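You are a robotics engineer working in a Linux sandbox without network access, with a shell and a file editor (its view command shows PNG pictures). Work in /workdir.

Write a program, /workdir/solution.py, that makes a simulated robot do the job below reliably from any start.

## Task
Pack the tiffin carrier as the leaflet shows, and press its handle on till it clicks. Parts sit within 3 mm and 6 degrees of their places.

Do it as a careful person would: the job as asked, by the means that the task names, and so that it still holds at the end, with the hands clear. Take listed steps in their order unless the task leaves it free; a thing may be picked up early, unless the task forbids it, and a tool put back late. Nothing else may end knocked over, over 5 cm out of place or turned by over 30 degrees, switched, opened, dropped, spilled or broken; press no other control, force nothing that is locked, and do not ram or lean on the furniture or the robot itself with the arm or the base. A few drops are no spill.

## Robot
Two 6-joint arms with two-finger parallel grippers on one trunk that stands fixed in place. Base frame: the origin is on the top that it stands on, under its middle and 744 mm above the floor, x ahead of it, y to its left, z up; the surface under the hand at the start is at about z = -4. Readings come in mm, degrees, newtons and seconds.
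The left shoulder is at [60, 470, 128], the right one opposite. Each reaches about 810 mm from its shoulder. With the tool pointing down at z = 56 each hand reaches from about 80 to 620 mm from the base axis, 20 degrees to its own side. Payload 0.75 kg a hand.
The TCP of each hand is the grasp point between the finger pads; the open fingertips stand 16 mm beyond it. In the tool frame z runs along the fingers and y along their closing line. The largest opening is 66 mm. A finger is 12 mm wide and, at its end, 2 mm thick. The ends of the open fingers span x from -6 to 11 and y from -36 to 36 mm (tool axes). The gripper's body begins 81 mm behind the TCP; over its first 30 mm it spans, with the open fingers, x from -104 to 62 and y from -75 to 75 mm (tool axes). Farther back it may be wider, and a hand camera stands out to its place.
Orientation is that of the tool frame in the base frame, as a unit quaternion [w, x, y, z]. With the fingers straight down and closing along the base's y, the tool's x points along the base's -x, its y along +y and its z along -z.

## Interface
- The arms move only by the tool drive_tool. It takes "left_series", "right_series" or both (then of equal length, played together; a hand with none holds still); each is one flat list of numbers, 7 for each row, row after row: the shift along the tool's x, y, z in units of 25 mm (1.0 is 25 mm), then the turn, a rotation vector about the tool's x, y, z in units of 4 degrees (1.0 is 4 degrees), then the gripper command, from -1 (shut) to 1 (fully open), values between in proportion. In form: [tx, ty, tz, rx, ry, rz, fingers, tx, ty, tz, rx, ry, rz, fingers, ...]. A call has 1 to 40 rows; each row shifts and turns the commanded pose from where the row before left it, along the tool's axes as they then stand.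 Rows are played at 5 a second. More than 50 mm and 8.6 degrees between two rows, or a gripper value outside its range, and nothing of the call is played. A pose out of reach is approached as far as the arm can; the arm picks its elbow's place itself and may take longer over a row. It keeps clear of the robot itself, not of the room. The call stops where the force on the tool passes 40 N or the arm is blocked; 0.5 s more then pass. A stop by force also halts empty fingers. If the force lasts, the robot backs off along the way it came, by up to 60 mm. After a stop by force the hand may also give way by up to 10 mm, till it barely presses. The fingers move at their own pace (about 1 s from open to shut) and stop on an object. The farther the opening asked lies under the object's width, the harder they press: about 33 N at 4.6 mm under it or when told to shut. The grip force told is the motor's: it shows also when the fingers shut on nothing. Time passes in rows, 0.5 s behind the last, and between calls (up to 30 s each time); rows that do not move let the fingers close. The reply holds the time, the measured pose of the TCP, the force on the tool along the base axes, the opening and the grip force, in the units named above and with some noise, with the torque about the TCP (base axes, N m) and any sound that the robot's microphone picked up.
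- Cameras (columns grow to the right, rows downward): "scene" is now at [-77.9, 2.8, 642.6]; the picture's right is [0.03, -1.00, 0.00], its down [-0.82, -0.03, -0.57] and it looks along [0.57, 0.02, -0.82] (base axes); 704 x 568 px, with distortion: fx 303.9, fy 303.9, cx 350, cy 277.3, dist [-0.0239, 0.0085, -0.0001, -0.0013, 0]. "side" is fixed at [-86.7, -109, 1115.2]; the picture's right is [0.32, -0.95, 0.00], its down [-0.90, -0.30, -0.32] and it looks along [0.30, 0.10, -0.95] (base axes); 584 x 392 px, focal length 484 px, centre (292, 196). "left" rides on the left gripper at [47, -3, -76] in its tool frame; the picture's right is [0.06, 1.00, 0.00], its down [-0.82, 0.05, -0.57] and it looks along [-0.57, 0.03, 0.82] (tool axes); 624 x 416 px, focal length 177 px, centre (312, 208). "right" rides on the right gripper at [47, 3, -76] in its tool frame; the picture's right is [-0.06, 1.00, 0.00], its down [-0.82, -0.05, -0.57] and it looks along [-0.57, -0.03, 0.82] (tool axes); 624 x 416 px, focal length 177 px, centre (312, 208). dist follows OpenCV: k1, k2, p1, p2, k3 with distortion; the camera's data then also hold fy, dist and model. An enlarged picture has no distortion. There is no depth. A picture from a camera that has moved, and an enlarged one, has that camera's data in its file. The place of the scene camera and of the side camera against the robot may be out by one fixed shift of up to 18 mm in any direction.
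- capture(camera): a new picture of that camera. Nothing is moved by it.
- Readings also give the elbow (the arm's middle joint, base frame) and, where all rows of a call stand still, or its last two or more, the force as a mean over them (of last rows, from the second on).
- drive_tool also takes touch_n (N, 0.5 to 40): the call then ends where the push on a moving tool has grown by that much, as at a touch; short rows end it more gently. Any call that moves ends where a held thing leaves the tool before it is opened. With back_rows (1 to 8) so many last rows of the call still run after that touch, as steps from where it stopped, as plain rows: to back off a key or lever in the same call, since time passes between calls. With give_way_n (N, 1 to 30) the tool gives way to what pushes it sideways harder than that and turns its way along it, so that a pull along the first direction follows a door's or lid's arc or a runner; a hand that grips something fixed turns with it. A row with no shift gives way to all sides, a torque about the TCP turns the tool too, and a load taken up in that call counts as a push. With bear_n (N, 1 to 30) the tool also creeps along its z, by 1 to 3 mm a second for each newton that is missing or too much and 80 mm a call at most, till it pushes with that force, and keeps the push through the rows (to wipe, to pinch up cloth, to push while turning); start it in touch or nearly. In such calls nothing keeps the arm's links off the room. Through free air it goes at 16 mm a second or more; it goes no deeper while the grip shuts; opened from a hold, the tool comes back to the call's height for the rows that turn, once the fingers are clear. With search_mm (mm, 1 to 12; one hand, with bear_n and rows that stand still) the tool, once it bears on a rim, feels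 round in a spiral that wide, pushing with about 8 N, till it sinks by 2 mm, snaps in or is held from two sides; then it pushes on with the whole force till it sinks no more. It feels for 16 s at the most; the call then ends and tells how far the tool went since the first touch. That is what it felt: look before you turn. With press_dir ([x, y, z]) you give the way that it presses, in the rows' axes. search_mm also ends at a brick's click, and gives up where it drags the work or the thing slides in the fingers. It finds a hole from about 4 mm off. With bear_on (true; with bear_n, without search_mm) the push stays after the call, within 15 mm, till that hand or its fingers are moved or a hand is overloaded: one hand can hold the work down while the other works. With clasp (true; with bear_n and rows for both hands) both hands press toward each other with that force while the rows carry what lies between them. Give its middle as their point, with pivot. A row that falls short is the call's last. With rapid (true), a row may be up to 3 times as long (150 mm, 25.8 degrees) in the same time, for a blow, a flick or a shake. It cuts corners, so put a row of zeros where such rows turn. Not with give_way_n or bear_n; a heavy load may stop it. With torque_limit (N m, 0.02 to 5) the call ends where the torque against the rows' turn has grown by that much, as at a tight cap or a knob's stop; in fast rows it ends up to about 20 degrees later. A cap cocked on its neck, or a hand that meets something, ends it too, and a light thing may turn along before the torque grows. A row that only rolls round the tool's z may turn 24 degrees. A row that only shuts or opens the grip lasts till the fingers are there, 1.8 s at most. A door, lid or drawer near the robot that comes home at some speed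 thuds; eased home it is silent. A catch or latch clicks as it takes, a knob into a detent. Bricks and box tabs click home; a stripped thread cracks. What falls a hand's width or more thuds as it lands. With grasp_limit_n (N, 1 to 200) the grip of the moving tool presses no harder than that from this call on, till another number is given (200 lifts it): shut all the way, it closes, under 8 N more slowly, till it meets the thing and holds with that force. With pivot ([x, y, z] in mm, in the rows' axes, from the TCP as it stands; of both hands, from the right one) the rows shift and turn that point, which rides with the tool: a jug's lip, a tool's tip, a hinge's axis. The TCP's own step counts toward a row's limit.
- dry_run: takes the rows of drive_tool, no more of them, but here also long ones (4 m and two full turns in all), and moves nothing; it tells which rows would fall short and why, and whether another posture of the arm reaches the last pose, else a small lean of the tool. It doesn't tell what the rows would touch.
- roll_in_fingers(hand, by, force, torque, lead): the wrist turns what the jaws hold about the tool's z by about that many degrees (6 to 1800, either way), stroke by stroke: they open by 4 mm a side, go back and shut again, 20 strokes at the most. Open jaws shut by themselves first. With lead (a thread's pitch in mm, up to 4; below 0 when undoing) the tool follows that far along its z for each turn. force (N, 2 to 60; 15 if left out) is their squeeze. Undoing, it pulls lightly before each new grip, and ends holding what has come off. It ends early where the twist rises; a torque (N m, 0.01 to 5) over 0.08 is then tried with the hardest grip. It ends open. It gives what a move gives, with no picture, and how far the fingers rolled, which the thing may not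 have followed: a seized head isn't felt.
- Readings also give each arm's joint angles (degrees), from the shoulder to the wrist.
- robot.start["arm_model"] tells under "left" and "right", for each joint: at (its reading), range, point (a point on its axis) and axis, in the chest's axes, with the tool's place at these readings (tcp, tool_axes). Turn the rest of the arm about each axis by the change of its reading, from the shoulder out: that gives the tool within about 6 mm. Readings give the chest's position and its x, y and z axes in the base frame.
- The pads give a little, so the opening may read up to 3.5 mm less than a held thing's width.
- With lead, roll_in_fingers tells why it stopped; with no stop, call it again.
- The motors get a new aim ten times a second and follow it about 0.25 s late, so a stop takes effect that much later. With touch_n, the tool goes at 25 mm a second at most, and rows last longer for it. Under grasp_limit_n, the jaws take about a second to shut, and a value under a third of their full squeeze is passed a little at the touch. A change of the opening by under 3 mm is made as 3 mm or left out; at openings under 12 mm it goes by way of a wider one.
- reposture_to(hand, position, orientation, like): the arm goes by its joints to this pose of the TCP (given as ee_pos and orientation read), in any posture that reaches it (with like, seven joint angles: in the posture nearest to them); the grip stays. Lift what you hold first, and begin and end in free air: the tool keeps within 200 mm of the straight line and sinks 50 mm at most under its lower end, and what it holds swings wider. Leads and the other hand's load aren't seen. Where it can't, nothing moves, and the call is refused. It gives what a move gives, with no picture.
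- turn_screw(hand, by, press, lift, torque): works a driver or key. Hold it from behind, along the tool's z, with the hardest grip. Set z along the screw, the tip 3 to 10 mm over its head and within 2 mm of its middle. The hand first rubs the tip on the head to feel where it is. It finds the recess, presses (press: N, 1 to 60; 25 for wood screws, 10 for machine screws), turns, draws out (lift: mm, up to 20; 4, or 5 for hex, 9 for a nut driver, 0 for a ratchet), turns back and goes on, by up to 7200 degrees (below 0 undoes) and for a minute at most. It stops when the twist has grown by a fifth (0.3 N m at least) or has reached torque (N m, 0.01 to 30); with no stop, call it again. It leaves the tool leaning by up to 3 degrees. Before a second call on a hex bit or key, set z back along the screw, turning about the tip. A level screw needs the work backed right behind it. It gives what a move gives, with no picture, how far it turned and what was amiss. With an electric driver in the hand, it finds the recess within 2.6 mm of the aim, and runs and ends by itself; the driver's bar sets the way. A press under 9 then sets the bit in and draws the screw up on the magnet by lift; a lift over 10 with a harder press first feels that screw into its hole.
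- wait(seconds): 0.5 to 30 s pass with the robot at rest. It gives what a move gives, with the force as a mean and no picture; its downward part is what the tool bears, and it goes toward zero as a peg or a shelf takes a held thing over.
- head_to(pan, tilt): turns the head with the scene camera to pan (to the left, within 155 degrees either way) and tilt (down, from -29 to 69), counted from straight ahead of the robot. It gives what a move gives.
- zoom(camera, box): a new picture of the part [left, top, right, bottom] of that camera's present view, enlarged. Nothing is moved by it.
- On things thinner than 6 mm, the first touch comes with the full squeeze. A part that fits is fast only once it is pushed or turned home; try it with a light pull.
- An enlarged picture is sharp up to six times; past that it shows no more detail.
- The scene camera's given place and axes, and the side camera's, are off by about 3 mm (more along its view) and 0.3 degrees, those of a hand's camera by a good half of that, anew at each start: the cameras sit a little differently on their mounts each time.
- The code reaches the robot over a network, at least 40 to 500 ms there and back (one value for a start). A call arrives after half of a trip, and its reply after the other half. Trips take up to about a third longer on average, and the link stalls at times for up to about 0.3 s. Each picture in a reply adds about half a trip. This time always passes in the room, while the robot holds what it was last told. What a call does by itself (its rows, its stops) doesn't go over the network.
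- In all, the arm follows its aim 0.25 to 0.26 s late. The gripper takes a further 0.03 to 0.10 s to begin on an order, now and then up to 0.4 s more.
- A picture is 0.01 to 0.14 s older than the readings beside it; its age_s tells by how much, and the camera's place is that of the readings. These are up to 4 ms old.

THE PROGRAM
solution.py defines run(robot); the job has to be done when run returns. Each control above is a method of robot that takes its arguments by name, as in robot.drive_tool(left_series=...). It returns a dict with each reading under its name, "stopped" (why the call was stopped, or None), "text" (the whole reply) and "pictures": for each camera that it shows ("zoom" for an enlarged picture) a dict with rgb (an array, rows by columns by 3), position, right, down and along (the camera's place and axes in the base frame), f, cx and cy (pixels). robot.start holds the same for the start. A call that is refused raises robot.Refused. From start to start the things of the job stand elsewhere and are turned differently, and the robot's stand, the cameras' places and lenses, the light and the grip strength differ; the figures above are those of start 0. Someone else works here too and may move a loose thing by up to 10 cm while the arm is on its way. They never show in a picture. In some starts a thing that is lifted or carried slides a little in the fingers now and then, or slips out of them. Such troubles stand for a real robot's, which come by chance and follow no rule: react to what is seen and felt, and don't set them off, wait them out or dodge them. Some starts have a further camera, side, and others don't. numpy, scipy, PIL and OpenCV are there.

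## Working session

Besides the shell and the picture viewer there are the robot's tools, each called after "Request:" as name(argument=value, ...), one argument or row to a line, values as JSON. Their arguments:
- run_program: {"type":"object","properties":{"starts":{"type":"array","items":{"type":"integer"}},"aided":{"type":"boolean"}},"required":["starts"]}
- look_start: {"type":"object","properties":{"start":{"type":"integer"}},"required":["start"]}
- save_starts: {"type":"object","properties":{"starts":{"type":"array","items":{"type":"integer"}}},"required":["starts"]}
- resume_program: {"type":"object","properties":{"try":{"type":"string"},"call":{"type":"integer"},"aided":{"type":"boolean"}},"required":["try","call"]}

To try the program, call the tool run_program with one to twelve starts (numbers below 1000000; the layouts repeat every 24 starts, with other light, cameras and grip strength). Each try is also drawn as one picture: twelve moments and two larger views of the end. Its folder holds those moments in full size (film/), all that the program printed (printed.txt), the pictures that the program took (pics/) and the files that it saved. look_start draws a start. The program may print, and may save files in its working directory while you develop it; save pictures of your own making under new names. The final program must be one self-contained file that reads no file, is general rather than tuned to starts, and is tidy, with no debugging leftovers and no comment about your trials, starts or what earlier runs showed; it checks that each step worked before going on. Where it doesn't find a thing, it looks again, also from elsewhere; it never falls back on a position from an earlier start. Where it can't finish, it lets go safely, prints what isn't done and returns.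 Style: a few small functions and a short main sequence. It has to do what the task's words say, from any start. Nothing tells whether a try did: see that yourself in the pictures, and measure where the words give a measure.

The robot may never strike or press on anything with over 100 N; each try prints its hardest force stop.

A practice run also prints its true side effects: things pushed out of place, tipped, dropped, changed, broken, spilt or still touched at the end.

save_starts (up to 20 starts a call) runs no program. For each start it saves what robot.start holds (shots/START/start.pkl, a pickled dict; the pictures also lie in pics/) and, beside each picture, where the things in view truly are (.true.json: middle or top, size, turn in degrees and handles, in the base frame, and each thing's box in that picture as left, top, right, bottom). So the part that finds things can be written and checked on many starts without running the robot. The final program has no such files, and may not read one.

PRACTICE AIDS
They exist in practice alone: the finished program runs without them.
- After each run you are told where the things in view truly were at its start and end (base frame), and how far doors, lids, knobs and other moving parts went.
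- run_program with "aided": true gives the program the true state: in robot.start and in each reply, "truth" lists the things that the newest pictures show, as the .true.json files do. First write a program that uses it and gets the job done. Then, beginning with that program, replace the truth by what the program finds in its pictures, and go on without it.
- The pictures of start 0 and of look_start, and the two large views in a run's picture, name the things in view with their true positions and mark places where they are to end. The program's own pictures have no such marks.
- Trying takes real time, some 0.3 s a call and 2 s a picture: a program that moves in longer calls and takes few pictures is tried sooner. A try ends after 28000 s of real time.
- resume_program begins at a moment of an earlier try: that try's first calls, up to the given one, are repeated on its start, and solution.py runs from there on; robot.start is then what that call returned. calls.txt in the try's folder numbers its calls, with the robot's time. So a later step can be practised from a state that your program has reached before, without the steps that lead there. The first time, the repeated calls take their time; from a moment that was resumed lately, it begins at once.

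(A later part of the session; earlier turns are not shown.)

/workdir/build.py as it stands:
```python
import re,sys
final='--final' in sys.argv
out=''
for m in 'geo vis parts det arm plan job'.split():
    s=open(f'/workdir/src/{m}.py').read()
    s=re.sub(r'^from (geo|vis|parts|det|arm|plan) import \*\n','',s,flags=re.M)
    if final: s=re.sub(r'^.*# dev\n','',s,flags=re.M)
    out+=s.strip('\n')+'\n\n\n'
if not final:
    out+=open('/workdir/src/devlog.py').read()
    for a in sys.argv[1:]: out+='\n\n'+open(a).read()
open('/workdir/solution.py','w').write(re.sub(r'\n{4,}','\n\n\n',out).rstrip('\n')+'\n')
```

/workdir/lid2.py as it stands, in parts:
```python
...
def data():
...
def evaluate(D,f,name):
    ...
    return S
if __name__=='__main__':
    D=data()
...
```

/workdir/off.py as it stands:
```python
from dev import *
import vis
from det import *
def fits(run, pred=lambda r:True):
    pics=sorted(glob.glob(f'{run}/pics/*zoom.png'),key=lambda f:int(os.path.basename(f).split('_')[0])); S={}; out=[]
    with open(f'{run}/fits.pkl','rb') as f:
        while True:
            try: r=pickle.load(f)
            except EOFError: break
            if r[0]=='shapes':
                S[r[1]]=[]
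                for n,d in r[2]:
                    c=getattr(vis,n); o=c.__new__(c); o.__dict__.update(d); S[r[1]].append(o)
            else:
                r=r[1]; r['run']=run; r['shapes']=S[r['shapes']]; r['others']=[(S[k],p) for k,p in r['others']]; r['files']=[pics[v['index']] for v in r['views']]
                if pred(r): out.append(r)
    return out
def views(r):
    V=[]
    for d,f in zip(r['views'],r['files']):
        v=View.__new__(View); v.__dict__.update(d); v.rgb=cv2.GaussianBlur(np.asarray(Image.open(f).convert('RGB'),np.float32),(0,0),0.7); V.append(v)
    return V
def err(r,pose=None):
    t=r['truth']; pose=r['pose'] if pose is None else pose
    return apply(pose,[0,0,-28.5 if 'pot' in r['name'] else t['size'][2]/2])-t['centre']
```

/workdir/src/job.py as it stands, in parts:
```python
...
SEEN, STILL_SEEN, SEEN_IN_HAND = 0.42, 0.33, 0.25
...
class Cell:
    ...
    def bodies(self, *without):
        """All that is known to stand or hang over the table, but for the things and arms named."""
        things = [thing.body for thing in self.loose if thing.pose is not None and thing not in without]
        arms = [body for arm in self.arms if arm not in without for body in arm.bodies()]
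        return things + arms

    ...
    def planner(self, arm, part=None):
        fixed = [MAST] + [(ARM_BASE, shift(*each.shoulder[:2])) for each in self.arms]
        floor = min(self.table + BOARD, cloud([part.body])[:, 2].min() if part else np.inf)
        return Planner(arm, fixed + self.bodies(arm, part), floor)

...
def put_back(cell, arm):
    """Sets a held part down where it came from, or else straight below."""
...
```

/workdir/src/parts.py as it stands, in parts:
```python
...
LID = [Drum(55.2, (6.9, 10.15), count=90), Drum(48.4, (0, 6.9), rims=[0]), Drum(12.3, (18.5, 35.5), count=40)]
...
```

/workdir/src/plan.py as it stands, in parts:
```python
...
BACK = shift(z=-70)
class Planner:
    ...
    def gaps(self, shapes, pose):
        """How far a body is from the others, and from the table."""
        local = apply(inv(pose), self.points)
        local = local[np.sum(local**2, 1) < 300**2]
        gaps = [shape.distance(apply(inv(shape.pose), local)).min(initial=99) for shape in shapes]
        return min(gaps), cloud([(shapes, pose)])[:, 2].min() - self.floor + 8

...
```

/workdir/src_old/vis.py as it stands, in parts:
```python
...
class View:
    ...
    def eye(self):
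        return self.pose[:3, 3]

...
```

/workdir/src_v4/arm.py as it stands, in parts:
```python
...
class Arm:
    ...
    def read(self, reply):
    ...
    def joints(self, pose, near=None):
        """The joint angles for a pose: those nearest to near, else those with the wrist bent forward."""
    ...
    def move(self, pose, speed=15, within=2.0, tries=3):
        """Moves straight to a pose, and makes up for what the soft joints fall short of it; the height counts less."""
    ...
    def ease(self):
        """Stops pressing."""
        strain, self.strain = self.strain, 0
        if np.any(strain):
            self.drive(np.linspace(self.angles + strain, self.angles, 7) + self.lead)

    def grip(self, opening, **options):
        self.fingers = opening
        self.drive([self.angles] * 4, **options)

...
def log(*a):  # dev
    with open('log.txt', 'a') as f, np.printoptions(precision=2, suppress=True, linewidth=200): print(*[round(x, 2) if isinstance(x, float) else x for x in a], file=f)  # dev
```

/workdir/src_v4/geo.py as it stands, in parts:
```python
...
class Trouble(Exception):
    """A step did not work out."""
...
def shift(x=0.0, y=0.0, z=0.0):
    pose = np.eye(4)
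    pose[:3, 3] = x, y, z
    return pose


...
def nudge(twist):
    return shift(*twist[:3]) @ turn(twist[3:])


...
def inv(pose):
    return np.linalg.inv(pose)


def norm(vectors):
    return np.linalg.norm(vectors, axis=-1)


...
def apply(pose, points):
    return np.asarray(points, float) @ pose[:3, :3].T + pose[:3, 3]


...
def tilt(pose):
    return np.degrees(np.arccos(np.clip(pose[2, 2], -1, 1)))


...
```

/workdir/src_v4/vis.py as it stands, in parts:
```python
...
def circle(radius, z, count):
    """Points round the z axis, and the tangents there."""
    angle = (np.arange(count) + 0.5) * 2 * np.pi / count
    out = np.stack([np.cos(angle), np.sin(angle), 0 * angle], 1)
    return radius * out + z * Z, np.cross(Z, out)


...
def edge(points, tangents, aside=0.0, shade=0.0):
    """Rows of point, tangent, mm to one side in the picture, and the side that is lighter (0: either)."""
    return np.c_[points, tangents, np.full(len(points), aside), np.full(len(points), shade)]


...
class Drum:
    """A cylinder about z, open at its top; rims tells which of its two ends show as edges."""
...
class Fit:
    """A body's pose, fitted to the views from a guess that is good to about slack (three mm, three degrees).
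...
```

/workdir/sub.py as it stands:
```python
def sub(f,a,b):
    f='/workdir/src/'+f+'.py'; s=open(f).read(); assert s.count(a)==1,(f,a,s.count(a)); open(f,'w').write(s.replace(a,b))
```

View /tmp/m.png

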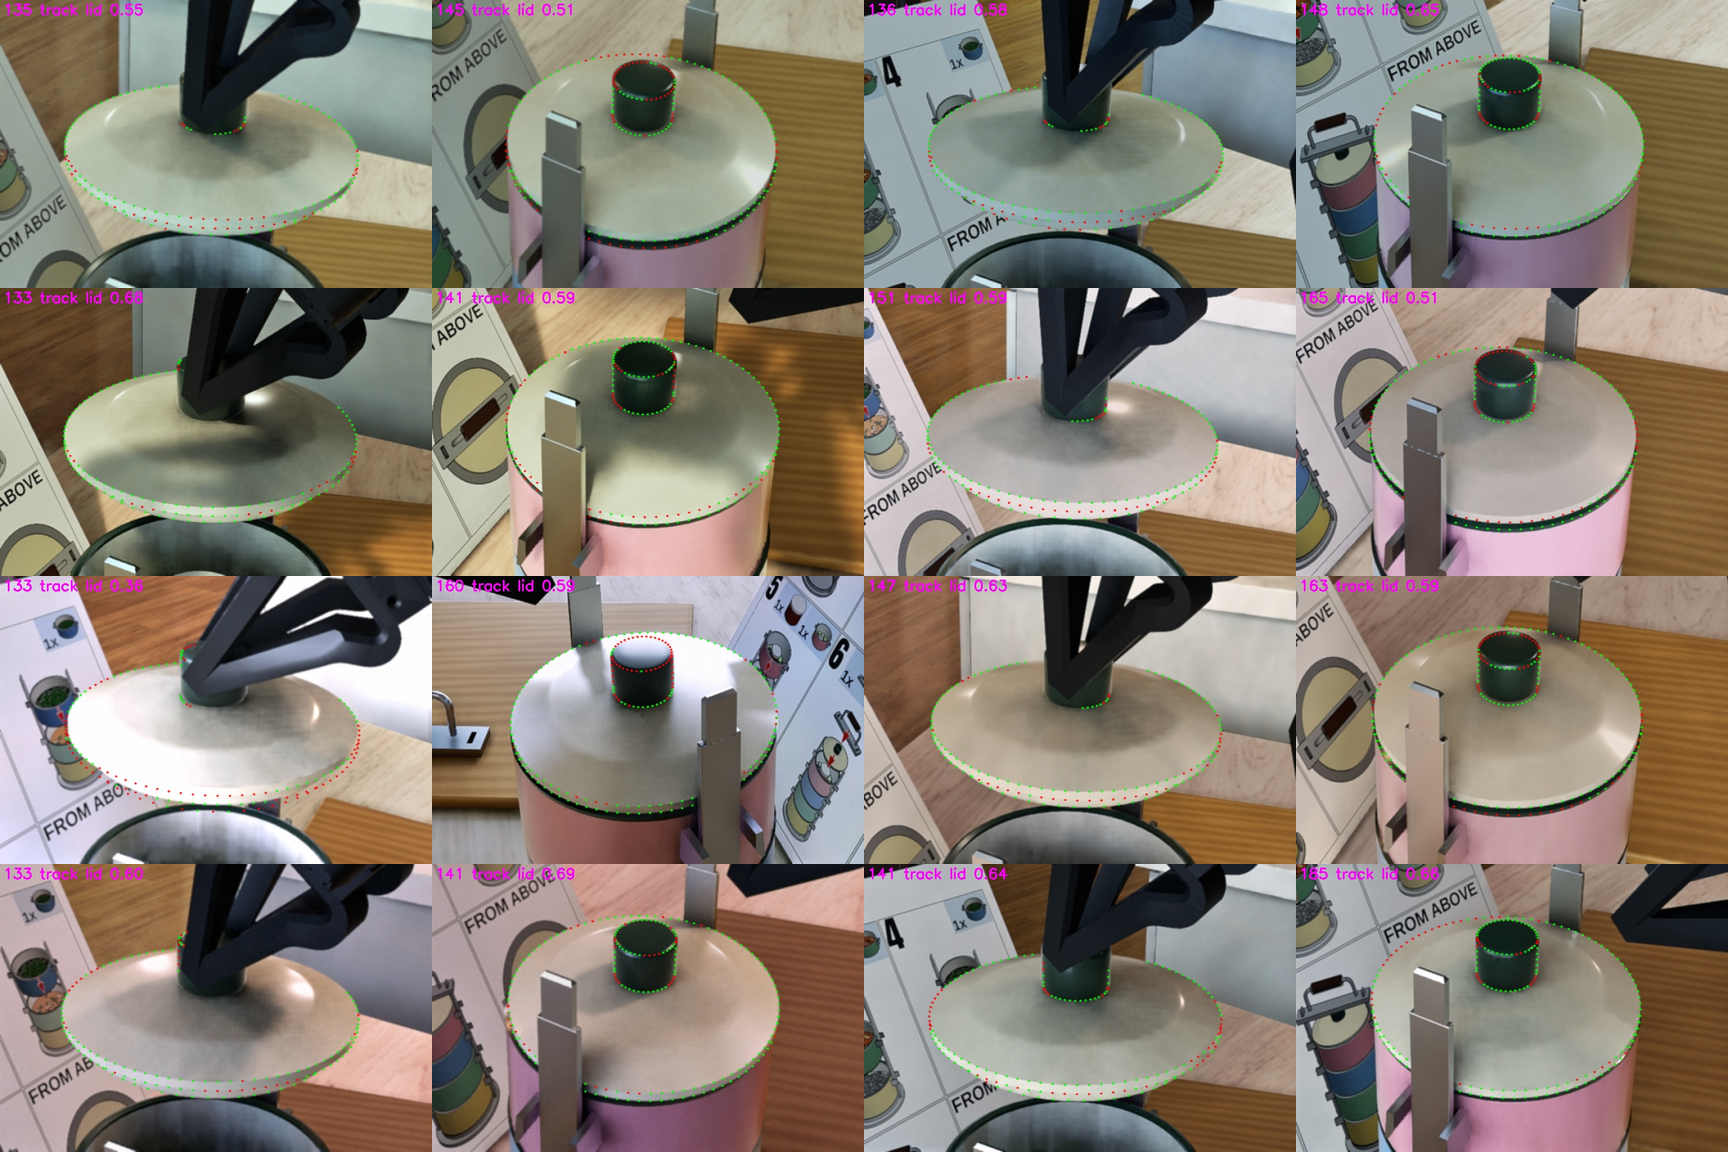

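```bash
cd /workdir && export OMP_NUM_THREADS=1 && cat > lid3.py <<'E'
from lid2 import *
class Flange(Drum):
    mode='A'
    def edges(self, eye):
        low, high = self.rims
        near = low[:, :2] @ eye[:2] > self.radius**2
        low=low+np.eye(8)[7]*('p' in self.mode)
        return np.where(near[:, None], low, high) if 'A' in self.mode else np.vstack([low,high])
def mk(mode,R=54.85,r=48.2,z=(6.9,10.15),z0=0,k=12.3):
    f=Flange(R,z,count=90); f.mode=mode
    return [f,Drum(r,(z0,z[0]),rims=[0]),Drum(k,(18.5,35.5),count=40)]
def guess(a,b,rng,s=1):
    if a['truth']['tilt']>3: return a['guess']
    p=shift(*err(b)-err(a))@a['pose']
    if a['truth']['tilt']==0: p[:3,:3]=b['pose'][:3,:3]
    return p@nudge(rng.normal(size=6)*s*np.array([.8,.8,.8,.5,.5,.5]))
if __name__=='__main__':
  D=data()
  for mode in ('B','Bp','A','Ap'):
    L=mk(mode); rng=np.random.default_rng(0)
    evaluate(D,lambda a,b,V:Fit(L,guess(a,b,rng),V,(5,5,5,3,3,3),a['others'],4),mode)
E
python3 lid3.py
```

```text
B
   hover 40 mean [ 0.11 -0.21  0.18  0.08  0.62] sd [0.63 0.63 0.48 0.26 0.05] max [1.2 1.5 1.  0.5] minsup 0.49
   top 48 mean [0.23 0.03 0.26 0.03 0.6 ] sd [0.83 0.68 0.39 0.49 0.1 ] max [2.6 1.6 1.  1.9] minsup 0.27
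   low 49 mean [0.17 0.07 0.39 0.23 0.61] sd [0.79 0.55 0.43 0.56 0.08] max [3.7 1.3 1.3 3.2] minsup 0.33
   seat 105 mean [1.38 0.48 0.62 0.32 0.56] sd [1.1  0.74 0.9  1.13 0.09] max [4.3 2.4 2.7 3.8] minsup 0.40
Bp
   hover 40 mean [ 0.17 -0.17  0.2   0.07  0.59] sd [0.62 0.62 0.48 0.26 0.07] max [1.2 1.5 1.  0.5] minsup 0.26
   top 48 mean [0.31 0.13 0.31 0.03 0.57] sd [0.9  0.73 0.36 0.42 0.08] max [3.1 1.7 1.  1.4] minsup 0.32
   low 49 mean [0.12 0.06 0.42 0.18 0.62] sd [0.57 0.53 0.42 0.46 0.07] max [1.5 1.3 1.3 1.8] minsup 0.36
   seat 105 mean [ 0.41  0.06  0.59 -0.1   0.64] sd [0.67 0.61 0.63 0.8  0.1 ] max [2.5 1.9 2.4 3.2] minsup 0.37
A
   hover 40 mean [ 0.07 -0.24  0.17  0.1   0.6 ] sd [0.62 0.64 0.49 0.27 0.04] max [1.2 1.5 1.  0.6] minsup 0.51
   top 48 mean [-0.05 -0.1   0.22  0.15  0.59] sd [0.54 0.68 0.39 0.4  0.06] max [1.1 1.6 1.  2.1] minsup 0.28
   low 49 mean [-0.06 -0.07  0.21  0.29  0.62] sd [0.84 0.56 0.45 0.58 0.07] max [4.1 1.4 1.2 3. ] minsup 0.39
   seat 105 mean [ 0.21 -0.05  0.44 -0.09  0.65] sd [0.65 0.58 0.56 0.85 0.1 ] max [2.6 1.5 1.9 3.7] minsup 0.41
Ap
   hover 40 mean [ 0.11 -0.22  0.19  0.09  0.57] sd [0.62 0.63 0.48 0.27 0.04] max [1.2 1.5 1.  0.5] minsup 0.50
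   top 48 mean [ 0.04 -0.01  0.26  0.12  0.54] sd [0.78 0.71 0.39 0.39 0.07] max [3.4 1.7 1.  1.4] minsup 0.33
   low 49 mean [-0.14 -0.09  0.2   0.23  0.62] sd [0.59 0.55 0.44 0.45 0.06] max [1.4 1.4 1.3 2. ] minsup 0.43
   seat 105 mean [ 0.07 -0.13  0.45  0.    0.68] sd [0.54 0.54 0.48 0.61 0.08] max [1.5 1.4 1.4 2.9] minsup 0.42
```

```bash
cd /workdir && export OMP_NUM_THREADS=1 && cat > lid4.py <<'E'
from lid3 import *
D=data()
def score(L,slack=(5,5,5,3,3,3),reach=4):
    S={}
    for seed in range(2):
      rng=np.random.default_rng(seed)
      for a,b,V,ph in D:
        if a['truth']['tilt']>3: continue
        fit=Fit(L,guess(a,b,rng),V,slack,a['others'],reach); e=(err(a,fit.pose)-err(b))@b['pose'][:3,:3]; e[:2]*=np.sign(apply(inv(b['pose']),V[0].eye)[:2])
        S.setdefault('seat' if ph=='seat' else 'air',[]).append((*e,tilt(inv(b['pose'])@fit.pose)-a['truth']['tilt'],fit.support))
    return ' || '.join('%s m%s sd%s max%s sup %.3f min %.2f'%(ph,v[:,:3].mean(0).round(1),v[:,[0,3]].std(0).round(2),abs(v[:,[0,3]]).max(0).round(1),v[:,4].mean(),v[:,4].min()) for ph,v in ((k,np.array(v)) for k,v in S.items()))
V=[dict(),dict(r=47.7),dict(r=48.8),dict(r=49.5,z0=0.4),dict(z=(6.6,10.15)),dict(z=(7.2,10.15)),dict(z=(6.9,10.5)),dict(z=(6.9,9.8)),dict(k=12.0),dict(k=12.6)]
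mode=sys.argv[1]
for kw in V: print(mode,kw,score(mk(mode,**kw)),flush=True)
print(mode,'wob1',score(mk(mode),(5,5,5,1,1,1)))
print(mode,'2 wob1',score(mk(mode),(2,2,2,1,1,1)))
E
(python3 lid4.py A > /tmp/a.txt & python3 lid4.py Ap > /tmp/b.txt; wait; cat /tmp/a.txt /tmp/b.txt | sed 's/  */ /g')
```

```text
A {} air m[-0. -0.1 0.2] sd[0.64 0.4 ] max[4.1 3. ] sup 0.604 min 0.28 || seat m[ 0.2 -0.1 0.4] sd[0.64 0.56] max[3. 2.7] sup 0.666 min 0.41
A {'r': 47.7} air m[ 0.1 -0.1 0.2] sd[0.66 0.44] max[3.9 3.1] sup 0.565 min 0.33 || seat m[ 0.2 -0.1 0.4] sd[0.66 0.56] max[3. 2.7] sup 0.664 min 0.42
A {'r': 48.8} air m[-0.2 -0.2 0.2] sd[0.66 0.42] max[4. 3.] sup 0.562 min 0.32 || seat m[ 0.2 -0.1 0.4] sd[0.63 0.56] max[3. 2.7] sup 0.649 min 0.40
A {'r': 49.5, 'z0': 0.4} air m[-0.2 -0.2 0.2] sd[0.68 0.45] max[4. 3.] sup 0.537 min 0.27 || seat m[ 0.2 -0.1 0.4] sd[0.64 0.55] max[3. 2.7] sup 0.645 min 0.41
A {'z': (6.6, 10.15)} air m[-0.3 -0.3 0.1] sd[0.66 0.4 ] max[3.8 2.9] sup 0.574 min 0.30 || seat m[-0. -0.2 0.3] sd[0.76 0.53] max[3.4 2.7] sup 0.655 min 0.39
A {'z': (7.2, 10.15)} air m[ 0.2 -0. 0.3] sd[0.63 0.42] max[4.3 3.1] sup 0.601 min 0.31 || seat m[0.4 0.1 0.6] sd[0.57 0.56] max[2.3 2.3] sup 0.661 min 0.41
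A {'z': (6.9, 10.5)} air m[-0.2 -0.2 -0. ] sd[0.63 0.4 ] max[4.1 2.8] sup 0.606 min 0.31 || seat m[ 0.2 -0.1 0.3] sd[0.65 0.52] max[2.9 2.6] sup 0.666 min 0.41
A {'z': (6.9, 9.8)} air m[ 0.2 -0.1 0.4] sd[0.67 0.45] max[4.4 3.1] sup 0.594 min 0.28 || seat m[ 0.2 -0.1 0.6] sd[0.65 0.66] max[3. 2.8] sup 0.654 min 0.40
A {'k': 12.0} air m[-0. -0.1 0.2] sd[0.62 0.41] max[4. 3.] sup 0.590 min 0.28 || seat m[ 0.3 -0.1 0.4] sd[0.63 0.59] max[2.5 2.5] sup 0.640 min 0.41
A {'k': 12.6} air m[-0.1 -0.1 0.2] sd[0.69 0.41] max[4.2 3. ] sup 0.599 min 0.26 || seat m[ 0.2 -0. 0.4] sd[0.69 0.57] max[3.8 2.4] sup 0.634 min 0.36
A wob1 air m[-0. -0.1 0.2] sd[0.7 0.33] max[6. 2.] sup 0.600 min 0.24 || seat m[ 0.1 -0.1 0.3] sd[0.61 0.57] max[2.7 2.8] sup 0.656 min 0.36
A 2 wob1 air m[-0. -0.1 0.2] sd[0.6 0.34] max[2.8 1.9] sup 0.597 min 0.27 || seat m[ 0.1 -0.1 0.3] sd[0.56 0.56] max[1.8 2.7] sup 0.655 min 0.38
Ap {} air m[ 0. -0.1 0.2] sd[0.69 0.38] max[3.4 2. ] sup 0.581 min 0.33 || seat m[ 0.1 -0.1 0.4] sd[0.53 0.39] max[1.4 2.9] sup 0.689 min 0.45
Ap {'r': 47.7} air m[0.2 0. 0.2] sd[0.71 0.42] max[3.3 1.7] sup 0.549 min 0.32 || seat m[ 0.1 -0.1 0.4] sd[0.53 0.39] max[1.4 2.9] sup 0.689 min 0.41
Ap {'r': 48.8} air m[-0.2 -0.2 0.2] sd[0.74 0.41] max[3.5 2. ] sup 0.538 min 0.34 || seat m[ 0.1 -0.1 0.4] sd[0.53 0.39] max[1.4 2.9] sup 0.674 min 0.46
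Ap {'r': 49.5, 'z0': 0.4} air m[-0.3 -0.3 0.1] sd[0.77 0.43] max[3.4 2. ] sup 0.517 min 0.33 || seat m[ 0.1 -0.1 0.5] sd[0.53 0.39] max[1.4 2.9] sup 0.670 min 0.46
Ap {'z': (6.6, 10.15)} air m[-0.2 -0.2 0.1] sd[0.66 0.37] max[2.2 1.6] sup 0.558 min 0.29 || seat m[-0.2 -0.3 0.3] sd[0.54 0.37] max[1.5 2.6] sup 0.680 min 0.42
Ap {'z': (7.2, 10.15)} air m[ 0.2 -0. 0.3] sd[0.69 0.4 ] max[3.2 2.4] sup 0.575 min 0.33 || seat m[0.3 0. 0.6] sd[0.54 0.42] max[1.8 2.9] sup 0.682 min 0.46
Ap {'z': (6.9, 10.5)} air m[-0.2 -0.2 -0. ] sd[0.68 0.38] max[3.7 1.8] sup 0.582 min 0.33 || seat m[ 0. -0.1 0.3] sd[0.51 0.43] max[1.4 3.3] sup 0.686 min 0.41
Ap {'z': (6.9, 9.8)} air m[ 0.2 -0. 0.5] sd[0.73 0.41] max[3. 2.1] sup 0.571 min 0.31 || seat m[ 0.1 -0.1 0.6] sd[0.55 0.45] max[1.4 3.1] sup 0.678 min 0.45
Ap {'k': 12.0} air m[ 0. -0.1 0.2] sd[0.67 0.38] max[3. 1.9] sup 0.566 min 0.33 || seat m[ 0.1 -0.1 0.5] sd[0.51 0.38] max[1.5 2.8] sup 0.667 min 0.45
Ap {'k': 12.6} air m[-0. -0.1 0.2] sd[0.75 0.38] max[3.9 2. ] sup 0.575 min 0.30 || seat m[ 0.1 -0.1 0.5] sd[0.58 0.41] max[1.4 2.7] sup 0.657 min 0.38
Ap wob1 air m[ 0. -0.1 0.2] sd[0.66 0.33] max[3.5 1.4] sup 0.579 min 0.28 || seat m[ 0. -0.2 0.4] sd[0.57 0.44] max[1.8 3.1] sup 0.678 min 0.42
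Ap 2 wob1 air m[-0. -0.1 0.2] sd[0.58 0.33] max[2. 1.4] sup 0.578 min 0.29 || seat m[-0.1 -0.2 0.3] sd[0.51 0.43] max[1.4 2.8] sup 0.675 min 0.40
```

```bash
cd /workdir && export OMP_NUM_THREADS=1 && python3 - <<'E'
from sub import sub
sub('vis','''def moved(shape''','''class Flange(Drum):
    """A thin, pale disc: of its top rim only the far side shows, and of its lower rim the near side."""

    def edges(self, eye):
        low, high = edge(*circle(self.radius, self.z[0], self.count), shade=1), self.rims[1]
        return np.where(low[:, :2] @ eye[:2, None] > self.radius**2, low, high)


def moved(shape''')
sub('parts',"LID = [Drum(55.2, (6.9, 10.15), count=90), Drum(48.4, (0, 6.9), rims=[0]),","LID = [Flange(54.85, (7, 10.4), count=110), Drum(48.2, (0, 7), rims=[0]),")
sub('job',"SEEN, STILL_SEEN, SEEN_IN_HAND = 0.42, 0.33, 0.25","SEEN, STILL_SEEN, FAINTLY_SEEN = 0.42, 0.33, 0.25")
sub('job','''        if fit.support < SEEN_IN_HAND or camera is arm.camera and norm((fit.pose - part.pose)[:3, 3]) > 10:
''','''        jump = norm((fit.pose - part.pose)[:3, 3])
        if fit.support < np.interp(jump, (3, 12), (FAINTLY_SEEN, SEEN)) or camera is arm.camera and jump > 10:
''')
sub('arm','''                raise Trouble(f"the {self.side} arm is held back")''','''                self.strain = self.strain + self.joints(pose, self.angles) - self.angles
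                raise Trouble(f"the {self.side} arm is held back")''')
sub('job','''            if arm.load:
                put_back(cell, arm)
            elif min(cell.planner(arm).gaps(*arm.bodies()[0])) < 20:
                arm.ease()
''','''            arm.ease()
            if arm.load:
                put_back(cell, arm)
            elif min(cell.planner(arm).gaps(*arm.bodies()[0])) < 20:
''')
sub('job','''    part = arm.load
    arm.ease()
''','''    part = arm.load
''')
sub('job','''    arm.grip(opening)
    arm.move(arm.pose @ BACK''','''    arm.ease()
    arm.grip(opening)
    arm.move(arm.pose @ BACK''')
E
cat t1.py; cat > lid5.py <<'E'
from off import *
import collections
S=collections.defaultdict(list)
for run in sorted(glob.glob('runs/019*')+glob.glob('runs/02[13]*')):
    for r in fits(run,lambda r:r['name']=='lid' and r['tag']!='track'):
        f=Fit(LID,r['guess'],views(r),r['slack'],r['others'],r['reach'])
        S[r['tag'],r['support']>.4].append((r['support'],f.support,norm((f.pose-r['pose'])[:3,3]),abs(tilt(r['pose'])-r['truth']['tilt']),abs(tilt(f.pose)-r['truth']['tilt'])))
for k,v in S.items():
    v=np.array(v); print(k,len(v),v.mean(0).round(2),v.min(0).round(2),v.max(0).round(2))
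E
python3 lid5.py
```

```text
from dev import *
from det import *
import time
NAMES={'frame':('tiffin frame',2),'leaflet':('tiffin leaflet',12),'yellow pot':('yellow tiffin pot',3),'green pot':('green tiffin pot',4),'blue pot':('blue tiffin pot',5),'pink pot':('pink tiffin pot',6),'sauce cup':('chilli sauce cup',7),'lid':('tiffin lid',8),'handle':('carrying handle',9)}
for s in [int(a) for a in sys.argv[1:]]:
    d=f'runs/007_start{s}'; T={t['name']:t for t in json.load(open(d+'/truth.json'))}
    zs=sorted(glob.glob(d+'/pics/*zoom.png')); V=[View(load(z)) for z in zs[:2]]
    frame=Thing('frame',FOOT,UPRIGHTS); z0=-5; off=None; out=f'{s:2d} '; ims=[]
    leaf=Thing('leaflet',PANELS,attitudes=[turn(a*Z)@turn(27*Y) for a in range(-15,16,2)],tilts=3)
    for p in [frame,leaf]+packing_list(frame):
        t0=time.time(); c=[]; n,k=NAMES[p.name]; t=T.get(n)
        for v,sg in zip(V,(1,-1)):
            c+=sweep(v,p,[shift(x,sg*y,z0)@a for x in (130,270,410,550) for y in (30,170,310,450,590) for a in p.attitudes],72)
        c=best_places(c,4,25)
        F=[Fit(p.plain,g,V,(15,15,15,p.tilts,p.tilts,5),(),6) for g in c]
        f=recognise(p,c[:1],[View(load(zs[k]))],[],90); ims.append(overlay(f,up=1))
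        cen=apply(f.pose,[0,0,-28.5 if 'pot' in n else 150 if 'leaf' in n else t['size'][2]/2])
        if off is None: off=cen-t['centre']; z0=f.pose[2,3]; out+=str(off.round())
        out+=f"\n  {p.name:10s} {f.support:.2f} "+(f"{(cen-off-t['centre']).round(1)} {wrap(bearing(f.pose[:2,0])-t['yaw'],90):.1f} tilt {tilt(f.pose):.1f}/{t['tilt']}" if t else '')+f" ov {np.array([x.support for x in F])} {time.time()-t0:.1f}s"
    print(out,flush=True); tile(ims,f'pics/d{s}.png',5,300)
('inspect', np.True_) 56 [0.7  0.72 2.85 0.41 0.46] [0.43 0.46 1.76 0.04 0.08] [0.76 0.78 3.95 4.31 3.48]
('sight', np.True_) 61 [0.7  0.68 0.78 0.51 0.51] [0.62 0.59 0.55 0.04 0.  ] [0.78 0.82 1.03 4.29 4.33]
('inspect', np.False_) 1 [0.05 0.05 4.23 7.72 7.49] [0.05 0.05 4.23 7.72 7.49] [0.05 0.05 4.23 7.72 7.49]
```

```bash
cd /workdir && export OMP_NUM_THREADS=1 && cat > fp.py <<'E'
import glob,re,numpy as np,sys
for d in sorted(sum([glob.glob('runs/'+a+'*') for a in sys.argv[1:]],[])):
    last=None; out=[]; cur=''; mis=''; L=open(d+'/log.txt').read().split('\n')
    for i,l in enumerate(L):
        m=re.match(r'===== (.*?) (left|right)',l)
        if m: cur=m[1]
        m=re.match(r'#(\d+) +(\S+) frame sup.*true \[(.*?)\] (\S+)',l)
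        if m:
            p=np.array(m[3].split()[:2]+[m[4]],float)
            if last is not None and abs(p-last).max()>1.5: out.append(f"#{m[1]} {cur[:4]} {p-last} h{(re.findall(r'misfit .*? ([0-9.]+) *]',L[i+1]) or [''])[0]}")
            last=p
    print(d[5:],' | '.join(out))
E
python3 fp.py 019 021 023; cat fin2.py | head -30
```

```text
019_start1 
019_start14 
019_start15 
019_start16 
019_start19 
019_start20 #31 yell [1. 1. 2.] h75.99 | #35 yell [2. 1. 0.] h64. | #39 yell [2. 1. 0.] h61.38
019_start26 
019_start30 
021_start52 
021_start53 
021_start55 #33 yell [0. 2. 0.] h65.6
021_start58 
021_start59 
021_start63 
021_start65 
021_start66 
021_start70 
021_start71 
023_start37 
023_start42 
023_start47 
023_start53 #37 yell [ 1.  3. -1.] h65.09
023_start55 
023_start59 
023_start65 #31 yell [1. 2. 0.] h133.67
023_start66 
import glob,re,numpy as np,sys,collections
np.set_printoptions(precision=1,suppress=True,linewidth=200)
br=lambda l:[np.array(x.split(),float) for x in re.findall(r'\[([-\d. e+]*)\]',l)]
S=collections.defaultdict(list)
for d in sorted(sum([glob.glob('runs/'+a+'*') for a in sys.argv[1:]],[])):
    for seg in open(d+'/log.txt').read().split('===== ')[1:]:
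        if 'TROUBLE' in seg or seg.startswith('press') or '   push' not in seg or 'misfit' not in seg: continue
        M=lambda t:[br(l)[0] for l in t.split('\n') if 'misfit' in l]
        a=M(seg.split('   push')[0])[-1]; b,c=M(seg)[-2:]; p=br([l for l in seg.split('\n') if '   push' in l][-1])[0]
        k=seg.split()[0]; S[k].append([np.hypot(*v[:2]) for v in (a,b,c,b-a,c-b,p)])
        if k=='lid' and len(sys.argv)<4: print(d[5:],a,b,c,'push miss',p,seg.count('   push'))
for k,v in S.items(): v=np.array(v); print(k,len(v),'before, pushed, released, dpush, drelease, pushmiss',v.mean(0),v.max(0))
```

```bash
cd /workdir && python3 build.py --final && wc solution.py && awk 'length>120{print FILENAME":"FNR": "length}' src/{geo,vis,parts,det,arm,plan,job}.py | wc -l; grep -hv "# dev" src/{geo,vis,parts,det,arm,plan,job}.py | awk 'length>120' | wc -l; python3 -m pyflakes --version; python3 -m black --version; python3 --version; python3 build.py
```

```text
 1199  7225 57099 solution.py
48
42
Python 3.13.15
python3.13: No module named pyflakes
python3.13: No module named black
```

Request:
run_program(
  starts=[100,101,102,103,104,105,106,107,108,109,110,111],
)

```text
start 100: the program ran to its end; ended at 774 s after 439 calls; force stops 0; side effects: none; picture: runs/024_start100/film.png
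truly, at the start (base frame, mm): tiffin frame middle [368.0, -76.0, 127.0], turned -96.0 degrees; yellow tiffin pot middle [278.0, -471.0, 35.0], turned 35.0 degrees; green tiffin pot middle [395.0, 139.0, 35.0], turned -95.0 degrees; blue tiffin pot middle [417.0, -280.0, 35.0], turned -75.0 degrees; pink tiffin pot middle [273.0, 331.0, 35.0], turned -24.0 degrees; chilli sauce cup middle [402.0, 324.0, 23.0], turned -170.0 degrees; tiffin lid middle [171.0, -279.0, 24.0], turned -16.0 degrees; carrying handle middle [139.0, 22.0, 7.0], turned 89.0 degrees; tiffin parts board middle [316.0, 211.0, 1.0], turned -95.0 degrees; tiffin parts board middle [350.0, -359.0, 1.0], turned -75.0 degrees; tiffin leaflet middle [598.0, -84.0, 129.0], turned -88.0 degrees
truly, at the end (base frame, mm): tiffin frame middle [368.0, -76.0, 127.0], turned -96.0 degrees; yellow tiffin pot middle [368.0, -75.0, 30.0], turned -96.0 degrees; green tiffin pot middle [367.0, -77.0, 80.0], turned -95.0 degrees; blue tiffin pot middle [368.0, -76.0, 130.0], turned -95.0 degrees; pink tiffin pot middle [368.0, -76.0, 180.0], turned -96.0 degrees; chilli sauce cup middle [368.0, -75.0, 180.0], turned 79.0 degrees; tiffin lid middle [368.0, -76.0, 219.0], turned -113.0 degrees; carrying handle middle [368.0, -76.0, 268.0], turned 85.0 degrees; tiffin parts board middle [350.0, -359.0, 1.0], turned -75.0 degrees; tiffin parts board middle [316.0, 211.0, 1.0], turned -95.0 degrees
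The tiffin carrier is packed, and its handle has clicked.

start 101: the program ran to its end; ended at 646 s after 372 calls; force stops 0; side effects: none; picture: runs/024_start101/film.png
truly, at the start (base frame, mm): tiffin frame middle [371.0, -80.0, 129.0], turned -91.0 degrees; yellow tiffin pot middle [248.0, -477.0, 37.0], turned -65.0 degrees; green tiffin pot middle [451.0, 145.0, 37.0], turned -104.0 degrees; blue tiffin pot middle [410.0, -371.0, 37.0], turned 140.0 degrees; pink tiffin pot middle [535.0, 317.0, 37.0], turned -89.0 degrees; chilli sauce cup middle [490.0, 2.0, 15.0], turned -87.0 degrees; tiffin lid middle [200.0, -252.0, 26.0], turned 13.0 degrees; carrying handle middle [296.0, 163.0, 37.0], turned -14.0 degrees; tiffin parts board middle [384.0, 228.0, 3.0], turned -104.0 degrees; tiffin parts board middle [351.0, -348.0, 3.0], turned -80.0 degrees; tiffin leaflet middle [621.0, -85.0, 131.0], turned -91.0 degrees
truly, at the end (base frame, mm): tiffin frame middle [371.0, -80.0, 129.0], turned -91.0 degrees; yellow tiffin pot middle [372.0, -79.0, 32.0], turned 89.0 degrees; green tiffin pot middle [372.0, -80.0, 82.0], turned -92.0 degrees; blue tiffin pot middle [372.0, -79.0, 132.0], turned 89.0 degrees; pink tiffin pot middle [372.0, -80.0, 182.0], turned -92.0 degrees; chilli sauce cup middle [372.0, -81.0, 182.0], turned 2.0 degrees; tiffin lid middle [371.0, -81.0, 221.0], turned -139.0 degrees; carrying handle middle [371.0, -80.0, 270.0], turned -91.0 degrees; tiffin parts board middle [351.0, -348.0, 3.0], turned -80.0 degrees; tiffin parts board middle [384.0, 228.0, 3.0], turned -104.0 degrees
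The tiffin carrier is packed, and its handle has clicked.

start 102: the program ran to its end; ended at 575 s after 379 calls; force stops 0; side effects: none; picture: runs/024_start102/film.png
truly, at the start (base frame, mm): tiffin frame middle [371.0, -81.0, 124.0], turned -96.0 degrees; yellow tiffin pot middle [231.0, -505.0, 32.0], turned -122.0 degrees; green tiffin pot middle [426.0, 137.0, 32.0], turned -115.0 degrees; blue tiffin pot middle [385.0, -243.0, 32.0], turned -180.0 degrees; pink tiffin pot middle [420.0, 330.0, 32.0], turned 126.0 degrees; chilli sauce cup middle [531.0, 242.0, 20.0], turned -41.0 degrees; tiffin lid middle [190.0, -316.0, 21.0], turned -6.0 degrees; carrying handle middle [277.0, 185.0, 32.0], turned -25.0 degrees; tiffin parts board middle [376.0, 232.0, -2.0], turned -115.0 degrees; tiffin parts board middle [342.0, -370.0, -2.0], turned -84.0 degrees; tiffin leaflet middle [622.0, -63.0, 126.0], turned -94.0 degrees
truly, at the end (base frame, mm): tiffin frame middle [371.0, -81.0, 124.0], turned -96.0 degrees; yellow tiffin pot middle [372.0, -81.0, 27.0], turned 85.0 degrees; green tiffin pot middle [371.0, -82.0, 77.0], turned -96.0 degrees; blue tiffin pot middle [372.0, -81.0, 127.0], turned 85.0 degrees; pink tiffin pot middle [372.0, -83.0, 177.0], turned 84.0 degrees; chilli sauce cup middle [373.0, -82.0, 177.0], turned -33.0 degrees; tiffin lid middle [371.0, -83.0, 216.0], turned 148.0 degrees; carrying handle middle [371.0, -81.0, 265.0], turned -96.0 degrees; tiffin parts board middle [342.0, -370.0, -2.0], turned -84.0 degrees; tiffin parts board middle [376.0, 232.0, -2.0], turned -115.0 degrees
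The tiffin carrier is packed, and its handle has clicked.

start 103: the program ran to its end; ended at 621 s after 357 calls; force stops 0; side effects: none; picture: runs/024_start103/film.png
truly, at the start (base frame, mm): tiffin frame middle [393.0, 67.0, 122.0], turned -73.0 degrees; yellow tiffin pot middle [274.0, -378.0, 30.0], turned -98.0 degrees; green tiffin pot middle [391.0, 307.0, 30.0], turned -105.0 degrees; blue tiffin pot middle [469.0, -260.0, 30.0], turned -136.0 degrees; pink tiffin pot middle [234.0, 530.0, 30.0], turned -140.0 degrees; chilli sauce cup middle [388.0, 467.0, 18.0], turned -50.0 degrees; tiffin lid middle [202.0, -150.0, 19.0], turned -95.0 degrees; carrying handle middle [236.0, 328.0, 30.0], turned -15.0 degrees; tiffin parts board middle [326.0, 392.0, -4.0], turned -105.0 degrees; tiffin parts board middle [377.0, -209.0, -4.0], turned -72.0 degrees; tiffin leaflet middle [601.0, 132.0, 124.0], turned -83.0 degrees
truly, at the end (base frame, mm): tiffin frame middle [395.0, 69.0, 122.0], turned -75.0 degrees; yellow tiffin pot middle [396.0, 69.0, 25.0], turned 105.0 degrees; green tiffin pot middle [396.0, 68.0, 75.0], turned -75.0 degrees; blue tiffin pot middle [396.0, 69.0, 125.0], turned -74.0 degrees; pink tiffin pot middle [233.0, 529.0, 30.0], turned -141.0 degrees; chilli sauce cup middle [232.0, 528.0, 30.0], turned -101.0 degrees; tiffin lid middle [202.0, -150.0, 19.0], turned -95.0 degrees; carrying handle middle [236.0, 328.0, 30.0], turned -15.0 degrees; tiffin parts board middle [326.0, 392.0, -4.0], turned -105.0 degrees; tiffin parts board middle [377.0, -209.0, -4.0], turned -72.0 degrees
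Setback: the right arm was stopped: stopped in row 8 (right hand): the held thing left the tool; the commanded pose is now the measured one
Setback: the pink pot is not where it was
Setback: the sauce cup is not where it was
Setback: the sauce cup is not where it was
Setback: the sauce cup is not where it was
Setback: the sauce cup is not where it was
Setback: the sauce cup is not where it was
Setback: the sauce cup is not where it was
Setback: the sauce cup is not where it was
Not done: still to be packed are the sauce cup, pink pot, lid, handle.

start 104: the program ran to its end; ended at 679 s after 427 calls; force stops 0; side effects: none; picture: runs/024_start104/film.png
truly, at the start (base frame, mm): tiffin frame middle [371.0, 50.0, 130.0], turned -90.0 degrees; yellow tiffin pot middle [284.0, -353.0, 38.0], turned 137.0 degrees; green tiffin pot middle [434.0, 267.0, 38.0], turned -101.0 degrees; blue tiffin pot middle [405.0, -170.0, 38.0], turned -91.0 degrees; pink tiffin pot middle [371.0, 454.0, 38.0], turned -10.0 degrees; chilli sauce cup middle [477.0, 427.0, 27.0], turned -7.0 degrees; tiffin lid middle [166.0, -117.0, 28.0], turned 24.0 degrees; carrying handle middle [278.0, 277.0, 38.0], turned -11.0 degrees; tiffin parts board middle [319.0, -228.0, 5.0], turned -91.0 degrees; tiffin parts board middle [363.0, 347.0, 5.0], turned -101.0 degrees; tiffin leaflet middle [609.0, 42.0, 133.0], turned -94.0 degrees
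truly, at the end (base frame, mm): tiffin frame middle [371.0, 49.0, 130.0], turned -90.0 degrees; yellow tiffin pot middle [372.0, 49.0, 33.0], turned -90.0 degrees; green tiffin pot middle [371.0, 50.0, 83.0], turned -91.0 degrees; blue tiffin pot middle [371.0, 50.0, 133.0], turned -91.0 degrees; pink tiffin pot middle [371.0, 50.0, 183.0], turned -90.0 degrees; chilli sauce cup middle [371.0, 50.0, 184.0], turned -81.0 degrees; tiffin lid middle [370.0, 49.0, 223.0], turned -97.0 degrees; carrying handle middle [371.0, 49.0, 272.0], turned -90.0 degrees; tiffin parts board middle [363.0, 347.0, 5.0], turned -101.0 degrees; tiffin parts board middle [319.0, -228.0, 5.0], turned -91.0 degrees
The tiffin carrier is packed, and its handle has clicked.

start 105: the program ran to its end; ended at 590 s after 380 calls; force stops 0; side effects: none; picture: runs/024_start105/film.png
truly, at the start (base frame, mm): tiffin frame middle [347.0, 16.0, 123.0], turned -92.0 degrees; yellow tiffin pot middle [226.0, -396.0, 31.0], turned -68.0 degrees; green tiffin pot middle [403.0, 212.0, 31.0], turned -101.0 degrees; blue tiffin pot middle [399.0, -369.0, 31.0], turned 92.0 degrees; pink tiffin pot middle [320.0, 413.0, 31.0], turned -96.0 degrees; chilli sauce cup middle [423.0, 398.0, 20.0], turned -86.0 degrees; tiffin lid middle [186.0, -197.0, 21.0], turned 127.0 degrees; carrying handle middle [247.0, 223.0, 31.0], turned -11.0 degrees; tiffin parts board middle [332.0, 293.0, -2.0], turned -101.0 degrees; tiffin leaflet middle [602.0, 49.0, 125.0], turned -88.0 degrees; tiffin parts board middle [332.0, -303.0, -2.0], turned -85.0 degrees
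truly, at the end (base frame, mm): tiffin frame middle [346.0, 16.0, 123.0], turned -91.0 degrees; yellow tiffin pot middle [346.0, 15.0, 26.0], turned 89.0 degrees; green tiffin pot middle [347.0, 15.0, 76.0], turned -92.0 degrees; blue tiffin pot middle [346.0, 16.0, 126.0], turned 89.0 degrees; pink tiffin pot middle [347.0, 15.0, 176.0], turned 88.0 degrees; chilli sauce cup middle [346.0, 16.0, 176.0], turned -177.0 degrees; tiffin lid middle [346.0, 15.0, 215.0], turned -4.0 degrees; carrying handle middle [346.0, 16.0, 264.0], turned -91.0 degrees; tiffin parts board middle [332.0, -303.0, -2.0], turned -85.0 degrees; tiffin parts board middle [332.0, 293.0, -2.0], turned -101.0 degrees
The tiffin carrier is packed, and its handle has clicked.

start 106: the program ran to its end; ended at 714 s after 417 calls; force stops 0; side effects: none; picture: runs/024_start106/film.png
truly, at the start (base frame, mm): tiffin frame middle [376.0, 60.0, 123.0], turned -70.0 degrees; yellow tiffin pot middle [427.0, -310.0, 31.0], turned -164.0 degrees; green tiffin pot middle [415.0, 290.0, 31.0], turned -102.0 degrees; blue tiffin pot middle [432.0, -158.0, 31.0], turned -75.0 degrees; pink tiffin pot middle [295.0, 497.0, 31.0], turned 83.0 degrees; chilli sauce cup middle [496.0, 439.0, 20.0], turned -76.0 degrees; tiffin lid middle [221.0, -257.0, 21.0], turned 113.0 degrees; carrying handle middle [259.0, 302.0, 31.0], turned -12.0 degrees; tiffin parts board middle [365.0, -238.0, -2.0], turned -75.0 degrees; tiffin parts board middle [345.0, 371.0, -2.0], turned -102.0 degrees; tiffin leaflet middle [608.0, 96.0, 126.0], turned -90.0 degrees
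truly, at the end (base frame, mm): tiffin frame middle [378.0, 59.0, 123.0], turned -70.0 degrees; yellow tiffin pot middle [378.0, 60.0, 26.0], turned 110.0 degrees; green tiffin pot middle [378.0, 60.0, 76.0], turned -70.0 degrees; blue tiffin pot middle [379.0, 60.0, 126.0], turned -70.0 degrees; pink tiffin pot middle [378.0, 59.0, 176.0], turned -69.0 degrees; chilli sauce cup middle [379.0, 59.0, 177.0], turned 109.0 degrees; tiffin lid middle [379.0, 60.0, 216.0], turned 12.0 degrees; carrying handle middle [378.0, 59.0, 265.0], turned -70.0 degrees; tiffin parts board middle [345.0, 371.0, -2.0], turned -102.0 degrees; tiffin parts board middle [365.0, -238.0, -2.0], turned -75.0 degrees
The tiffin carrier is packed, and its handle has clicked.

start 107: the simulator could not run this start; take another

start 108: the program ran to its end; ended at 615 s after 385 calls; force stops 0; side effects: none; picture: runs/024_start108/film.png
truly, at the start (base frame, mm): tiffin frame middle [359.0, -24.0, 129.0], turned -87.0 degrees; yellow tiffin pot middle [337.0, -426.0, 37.0], turned 109.0 degrees; green tiffin pot middle [387.0, 188.0, 37.0], turned -101.0 degrees; blue tiffin pot middle [411.0, -222.0, 37.0], turned -78.0 degrees; pink tiffin pot middle [322.0, 394.0, 37.0], turned -123.0 degrees; chilli sauce cup middle [433.0, 337.0, 25.0], turned 165.0 degrees; tiffin lid middle [159.0, -160.0, 22.0], turned 153.0 degrees; carrying handle middle [231.0, 199.0, 37.0], turned -11.0 degrees; tiffin parts board middle [317.0, 268.0, 3.0], turned -101.0 degrees; tiffin leaflet middle [605.0, -2.0, 131.0], turned -91.0 degrees; tiffin parts board middle [340.0, -298.0, 3.0], turned -78.0 degrees
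truly, at the end (base frame, mm): tiffin frame middle [359.0, -24.0, 129.0], turned -87.0 degrees; yellow tiffin pot middle [360.0, -24.0, 32.0], turned -87.0 degrees; green tiffin pot middle [359.0, -25.0, 82.0], turned -87.0 degrees; blue tiffin pot middle [359.0, -25.0, 132.0], turned -87.0 degrees; pink tiffin pot middle [359.0, -24.0, 182.0], turned 93.0 degrees; chilli sauce cup middle [358.0, -24.0, 182.0], turned 107.0 degrees; tiffin lid middle [358.0, -24.0, 221.0], turned 36.0 degrees; carrying handle middle [359.0, -24.0, 270.0], turned -87.0 degrees; tiffin parts board middle [340.0, -298.0, 3.0], turned -78.0 degrees; tiffin parts board middle [317.0, 268.0, 3.0], turned -101.0 degrees
The tiffin carrier is packed, and its handle has clicked.

start 109: the program ran to its end; ended at 693 s after 383 calls; force stops 0; side effects: none; picture: runs/024_start109/film.png
truly, at the start (base frame, mm): tiffin frame middle [402.0, -83.0, 126.0], turned -93.0 degrees; yellow tiffin pot middle [260.0, -521.0, 34.0], turned 133.0 degrees; green tiffin pot middle [419.0, 140.0, 34.0], turned -103.0 degrees; blue tiffin pot middle [445.0, -352.0, 34.0], turned 7.0 degrees; pink tiffin pot middle [265.0, 334.0, 34.0], turned 102.0 degrees; chilli sauce cup middle [446.0, 282.0, 23.0], turned 32.0 degrees; tiffin lid middle [125.0, -294.0, 20.0], turned -91.0 degrees; carrying handle middle [264.0, 156.0, 34.0], turned -13.0 degrees; tiffin parts board middle [351.0, 223.0, 1.0], turned -103.0 degrees; tiffin parts board middle [341.0, -370.0, 1.0], turned -76.0 degrees; tiffin leaflet middle [614.0, -53.0, 128.0], turned -90.0 degrees
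truly, at the end (base frame, mm): tiffin frame middle [404.0, -82.0, 126.0], turned -94.0 degrees; yellow tiffin pot middle [405.0, -82.0, 29.0], turned -94.0 degrees; green tiffin pot middle [405.0, -83.0, 79.0], turned -95.0 degrees; blue tiffin pot middle [405.0, -83.0, 129.0], turned -94.0 degrees; pink tiffin pot middle [405.0, -84.0, 179.0], turned 86.0 degrees; chilli sauce cup middle [405.0, -83.0, 179.0], turned -136.0 degrees; tiffin lid middle [405.0, -85.0, 218.0], turned 85.0 degrees; carrying handle middle [404.0, -82.0, 267.0], turned 86.0 degrees; tiffin parts board middle [341.0, -370.0, 1.0], turned -76.0 degrees; tiffin parts board middle [351.0, 223.0, 1.0], turned -103.0 degrees
Setback: the blue pot is not where it was
The tiffin carrier is packed, and its handle has clicked.

start 110: the program ran to its end; ended at 731 s after 411 calls; force stops 0; side effects: none; picture: runs/024_start110/film.png
truly, at the start (base frame, mm): tiffin frame middle [384.0, -11.0, 124.0], turned -103.0 degrees; yellow tiffin pot middle [312.0, -366.0, 32.0], turned 176.0 degrees; green tiffin pot middle [464.0, 212.0, 32.0], turned -107.0 degrees; blue tiffin pot middle [340.0, -190.0, 32.0], turned 65.0 degrees; pink tiffin pot middle [306.0, 424.0, 32.0], turned -3.0 degrees; chilli sauce cup middle [555.0, 340.0, 21.0], turned -47.0 degrees; tiffin lid middle [178.0, -190.0, 22.0], turned -34.0 degrees; carrying handle middle [310.0, 238.0, 32.0], turned -17.0 degrees; tiffin parts board middle [402.0, 299.0, -1.0], turned -107.0 degrees; tiffin parts board middle [318.0, -251.0, -1.0], turned -96.0 degrees; tiffin leaflet middle [639.0, 5.0, 126.0], turned -95.0 degrees
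truly, at the end (base frame, mm): tiffin frame middle [384.0, -11.0, 124.0], turned -103.0 degrees; yellow tiffin pot middle [385.0, -11.0, 27.0], turned 77.0 degrees; green tiffin pot middle [385.0, -11.0, 77.0], turned -103.0 degrees; blue tiffin pot middle [385.0, -11.0, 127.0], turned 77.0 degrees; pink tiffin pot middle [385.0, -11.0, 177.0], turned -103.0 degrees; chilli sauce cup middle [384.0, -11.0, 177.0], turned 180.0 degrees; tiffin lid middle [384.0, -10.0, 216.0], turned -177.0 degrees; carrying handle middle [384.0, -11.0, 265.0], turned -103.0 degrees; tiffin parts board middle [402.0, 299.0, -1.0], turned -107.0 degrees; tiffin parts board middle [318.0, -251.0, -1.0], turned -96.0 degrees
The tiffin carrier is packed, and its handle has clicked.

start 111: the program ran to its end; ended at 711 s after 442 calls; force stops 0; side effects: none; picture: runs/024_start111/film.png
truly, at the start (base frame, mm): tiffin frame middle [357.0, 86.0, 128.0], turned -87.0 degrees; yellow tiffin pot middle [242.0, -332.0, 36.0], turned 167.0 degrees; green tiffin pot middle [404.0, 327.0, 36.0], turned -92.0 degrees; blue tiffin pot middle [342.0, -85.0, 36.0], turned -63.0 degrees; pink tiffin pot middle [302.0, 486.0, 36.0], turned 169.0 degrees; chilli sauce cup middle [417.0, 431.0, 24.0], turned -88.0 degrees; tiffin lid middle [196.0, -121.0, 25.0], turned -169.0 degrees; carrying handle middle [248.0, 313.0, 36.0], turned -2.0 degrees; tiffin parts board middle [335.0, -196.0, 2.0], turned -68.0 degrees; tiffin parts board middle [322.0, 395.0, 2.0], turned -92.0 degrees
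truly, at the end (base frame, mm): tiffin frame middle [358.0, 86.0, 128.0], turned -87.0 degrees; yellow tiffin pot middle [358.0, 87.0, 31.0], turned -87.0 degrees; green tiffin pot middle [358.0, 88.0, 81.0], turned -87.0 degrees; blue tiffin pot middle [359.0, 87.0, 131.0], turned -87.0 degrees; pink tiffin pot middle [359.0, 87.0, 181.0], turned 93.0 degrees; chilli sauce cup middle [359.0, 87.0, 181.0], turned -147.0 degrees; tiffin lid middle [358.0, 86.0, 220.0], turned 142.0 degrees; carrying handle middle [358.0, 86.0, 269.0], turned 93.0 degrees; tiffin parts board middle [322.0, 395.0, 2.0], turned -92.0 degrees; tiffin parts board middle [335.0, -196.0, 2.0], turned -68.0 degrees
The tiffin carrier is packed, and its handle has clicked.
```

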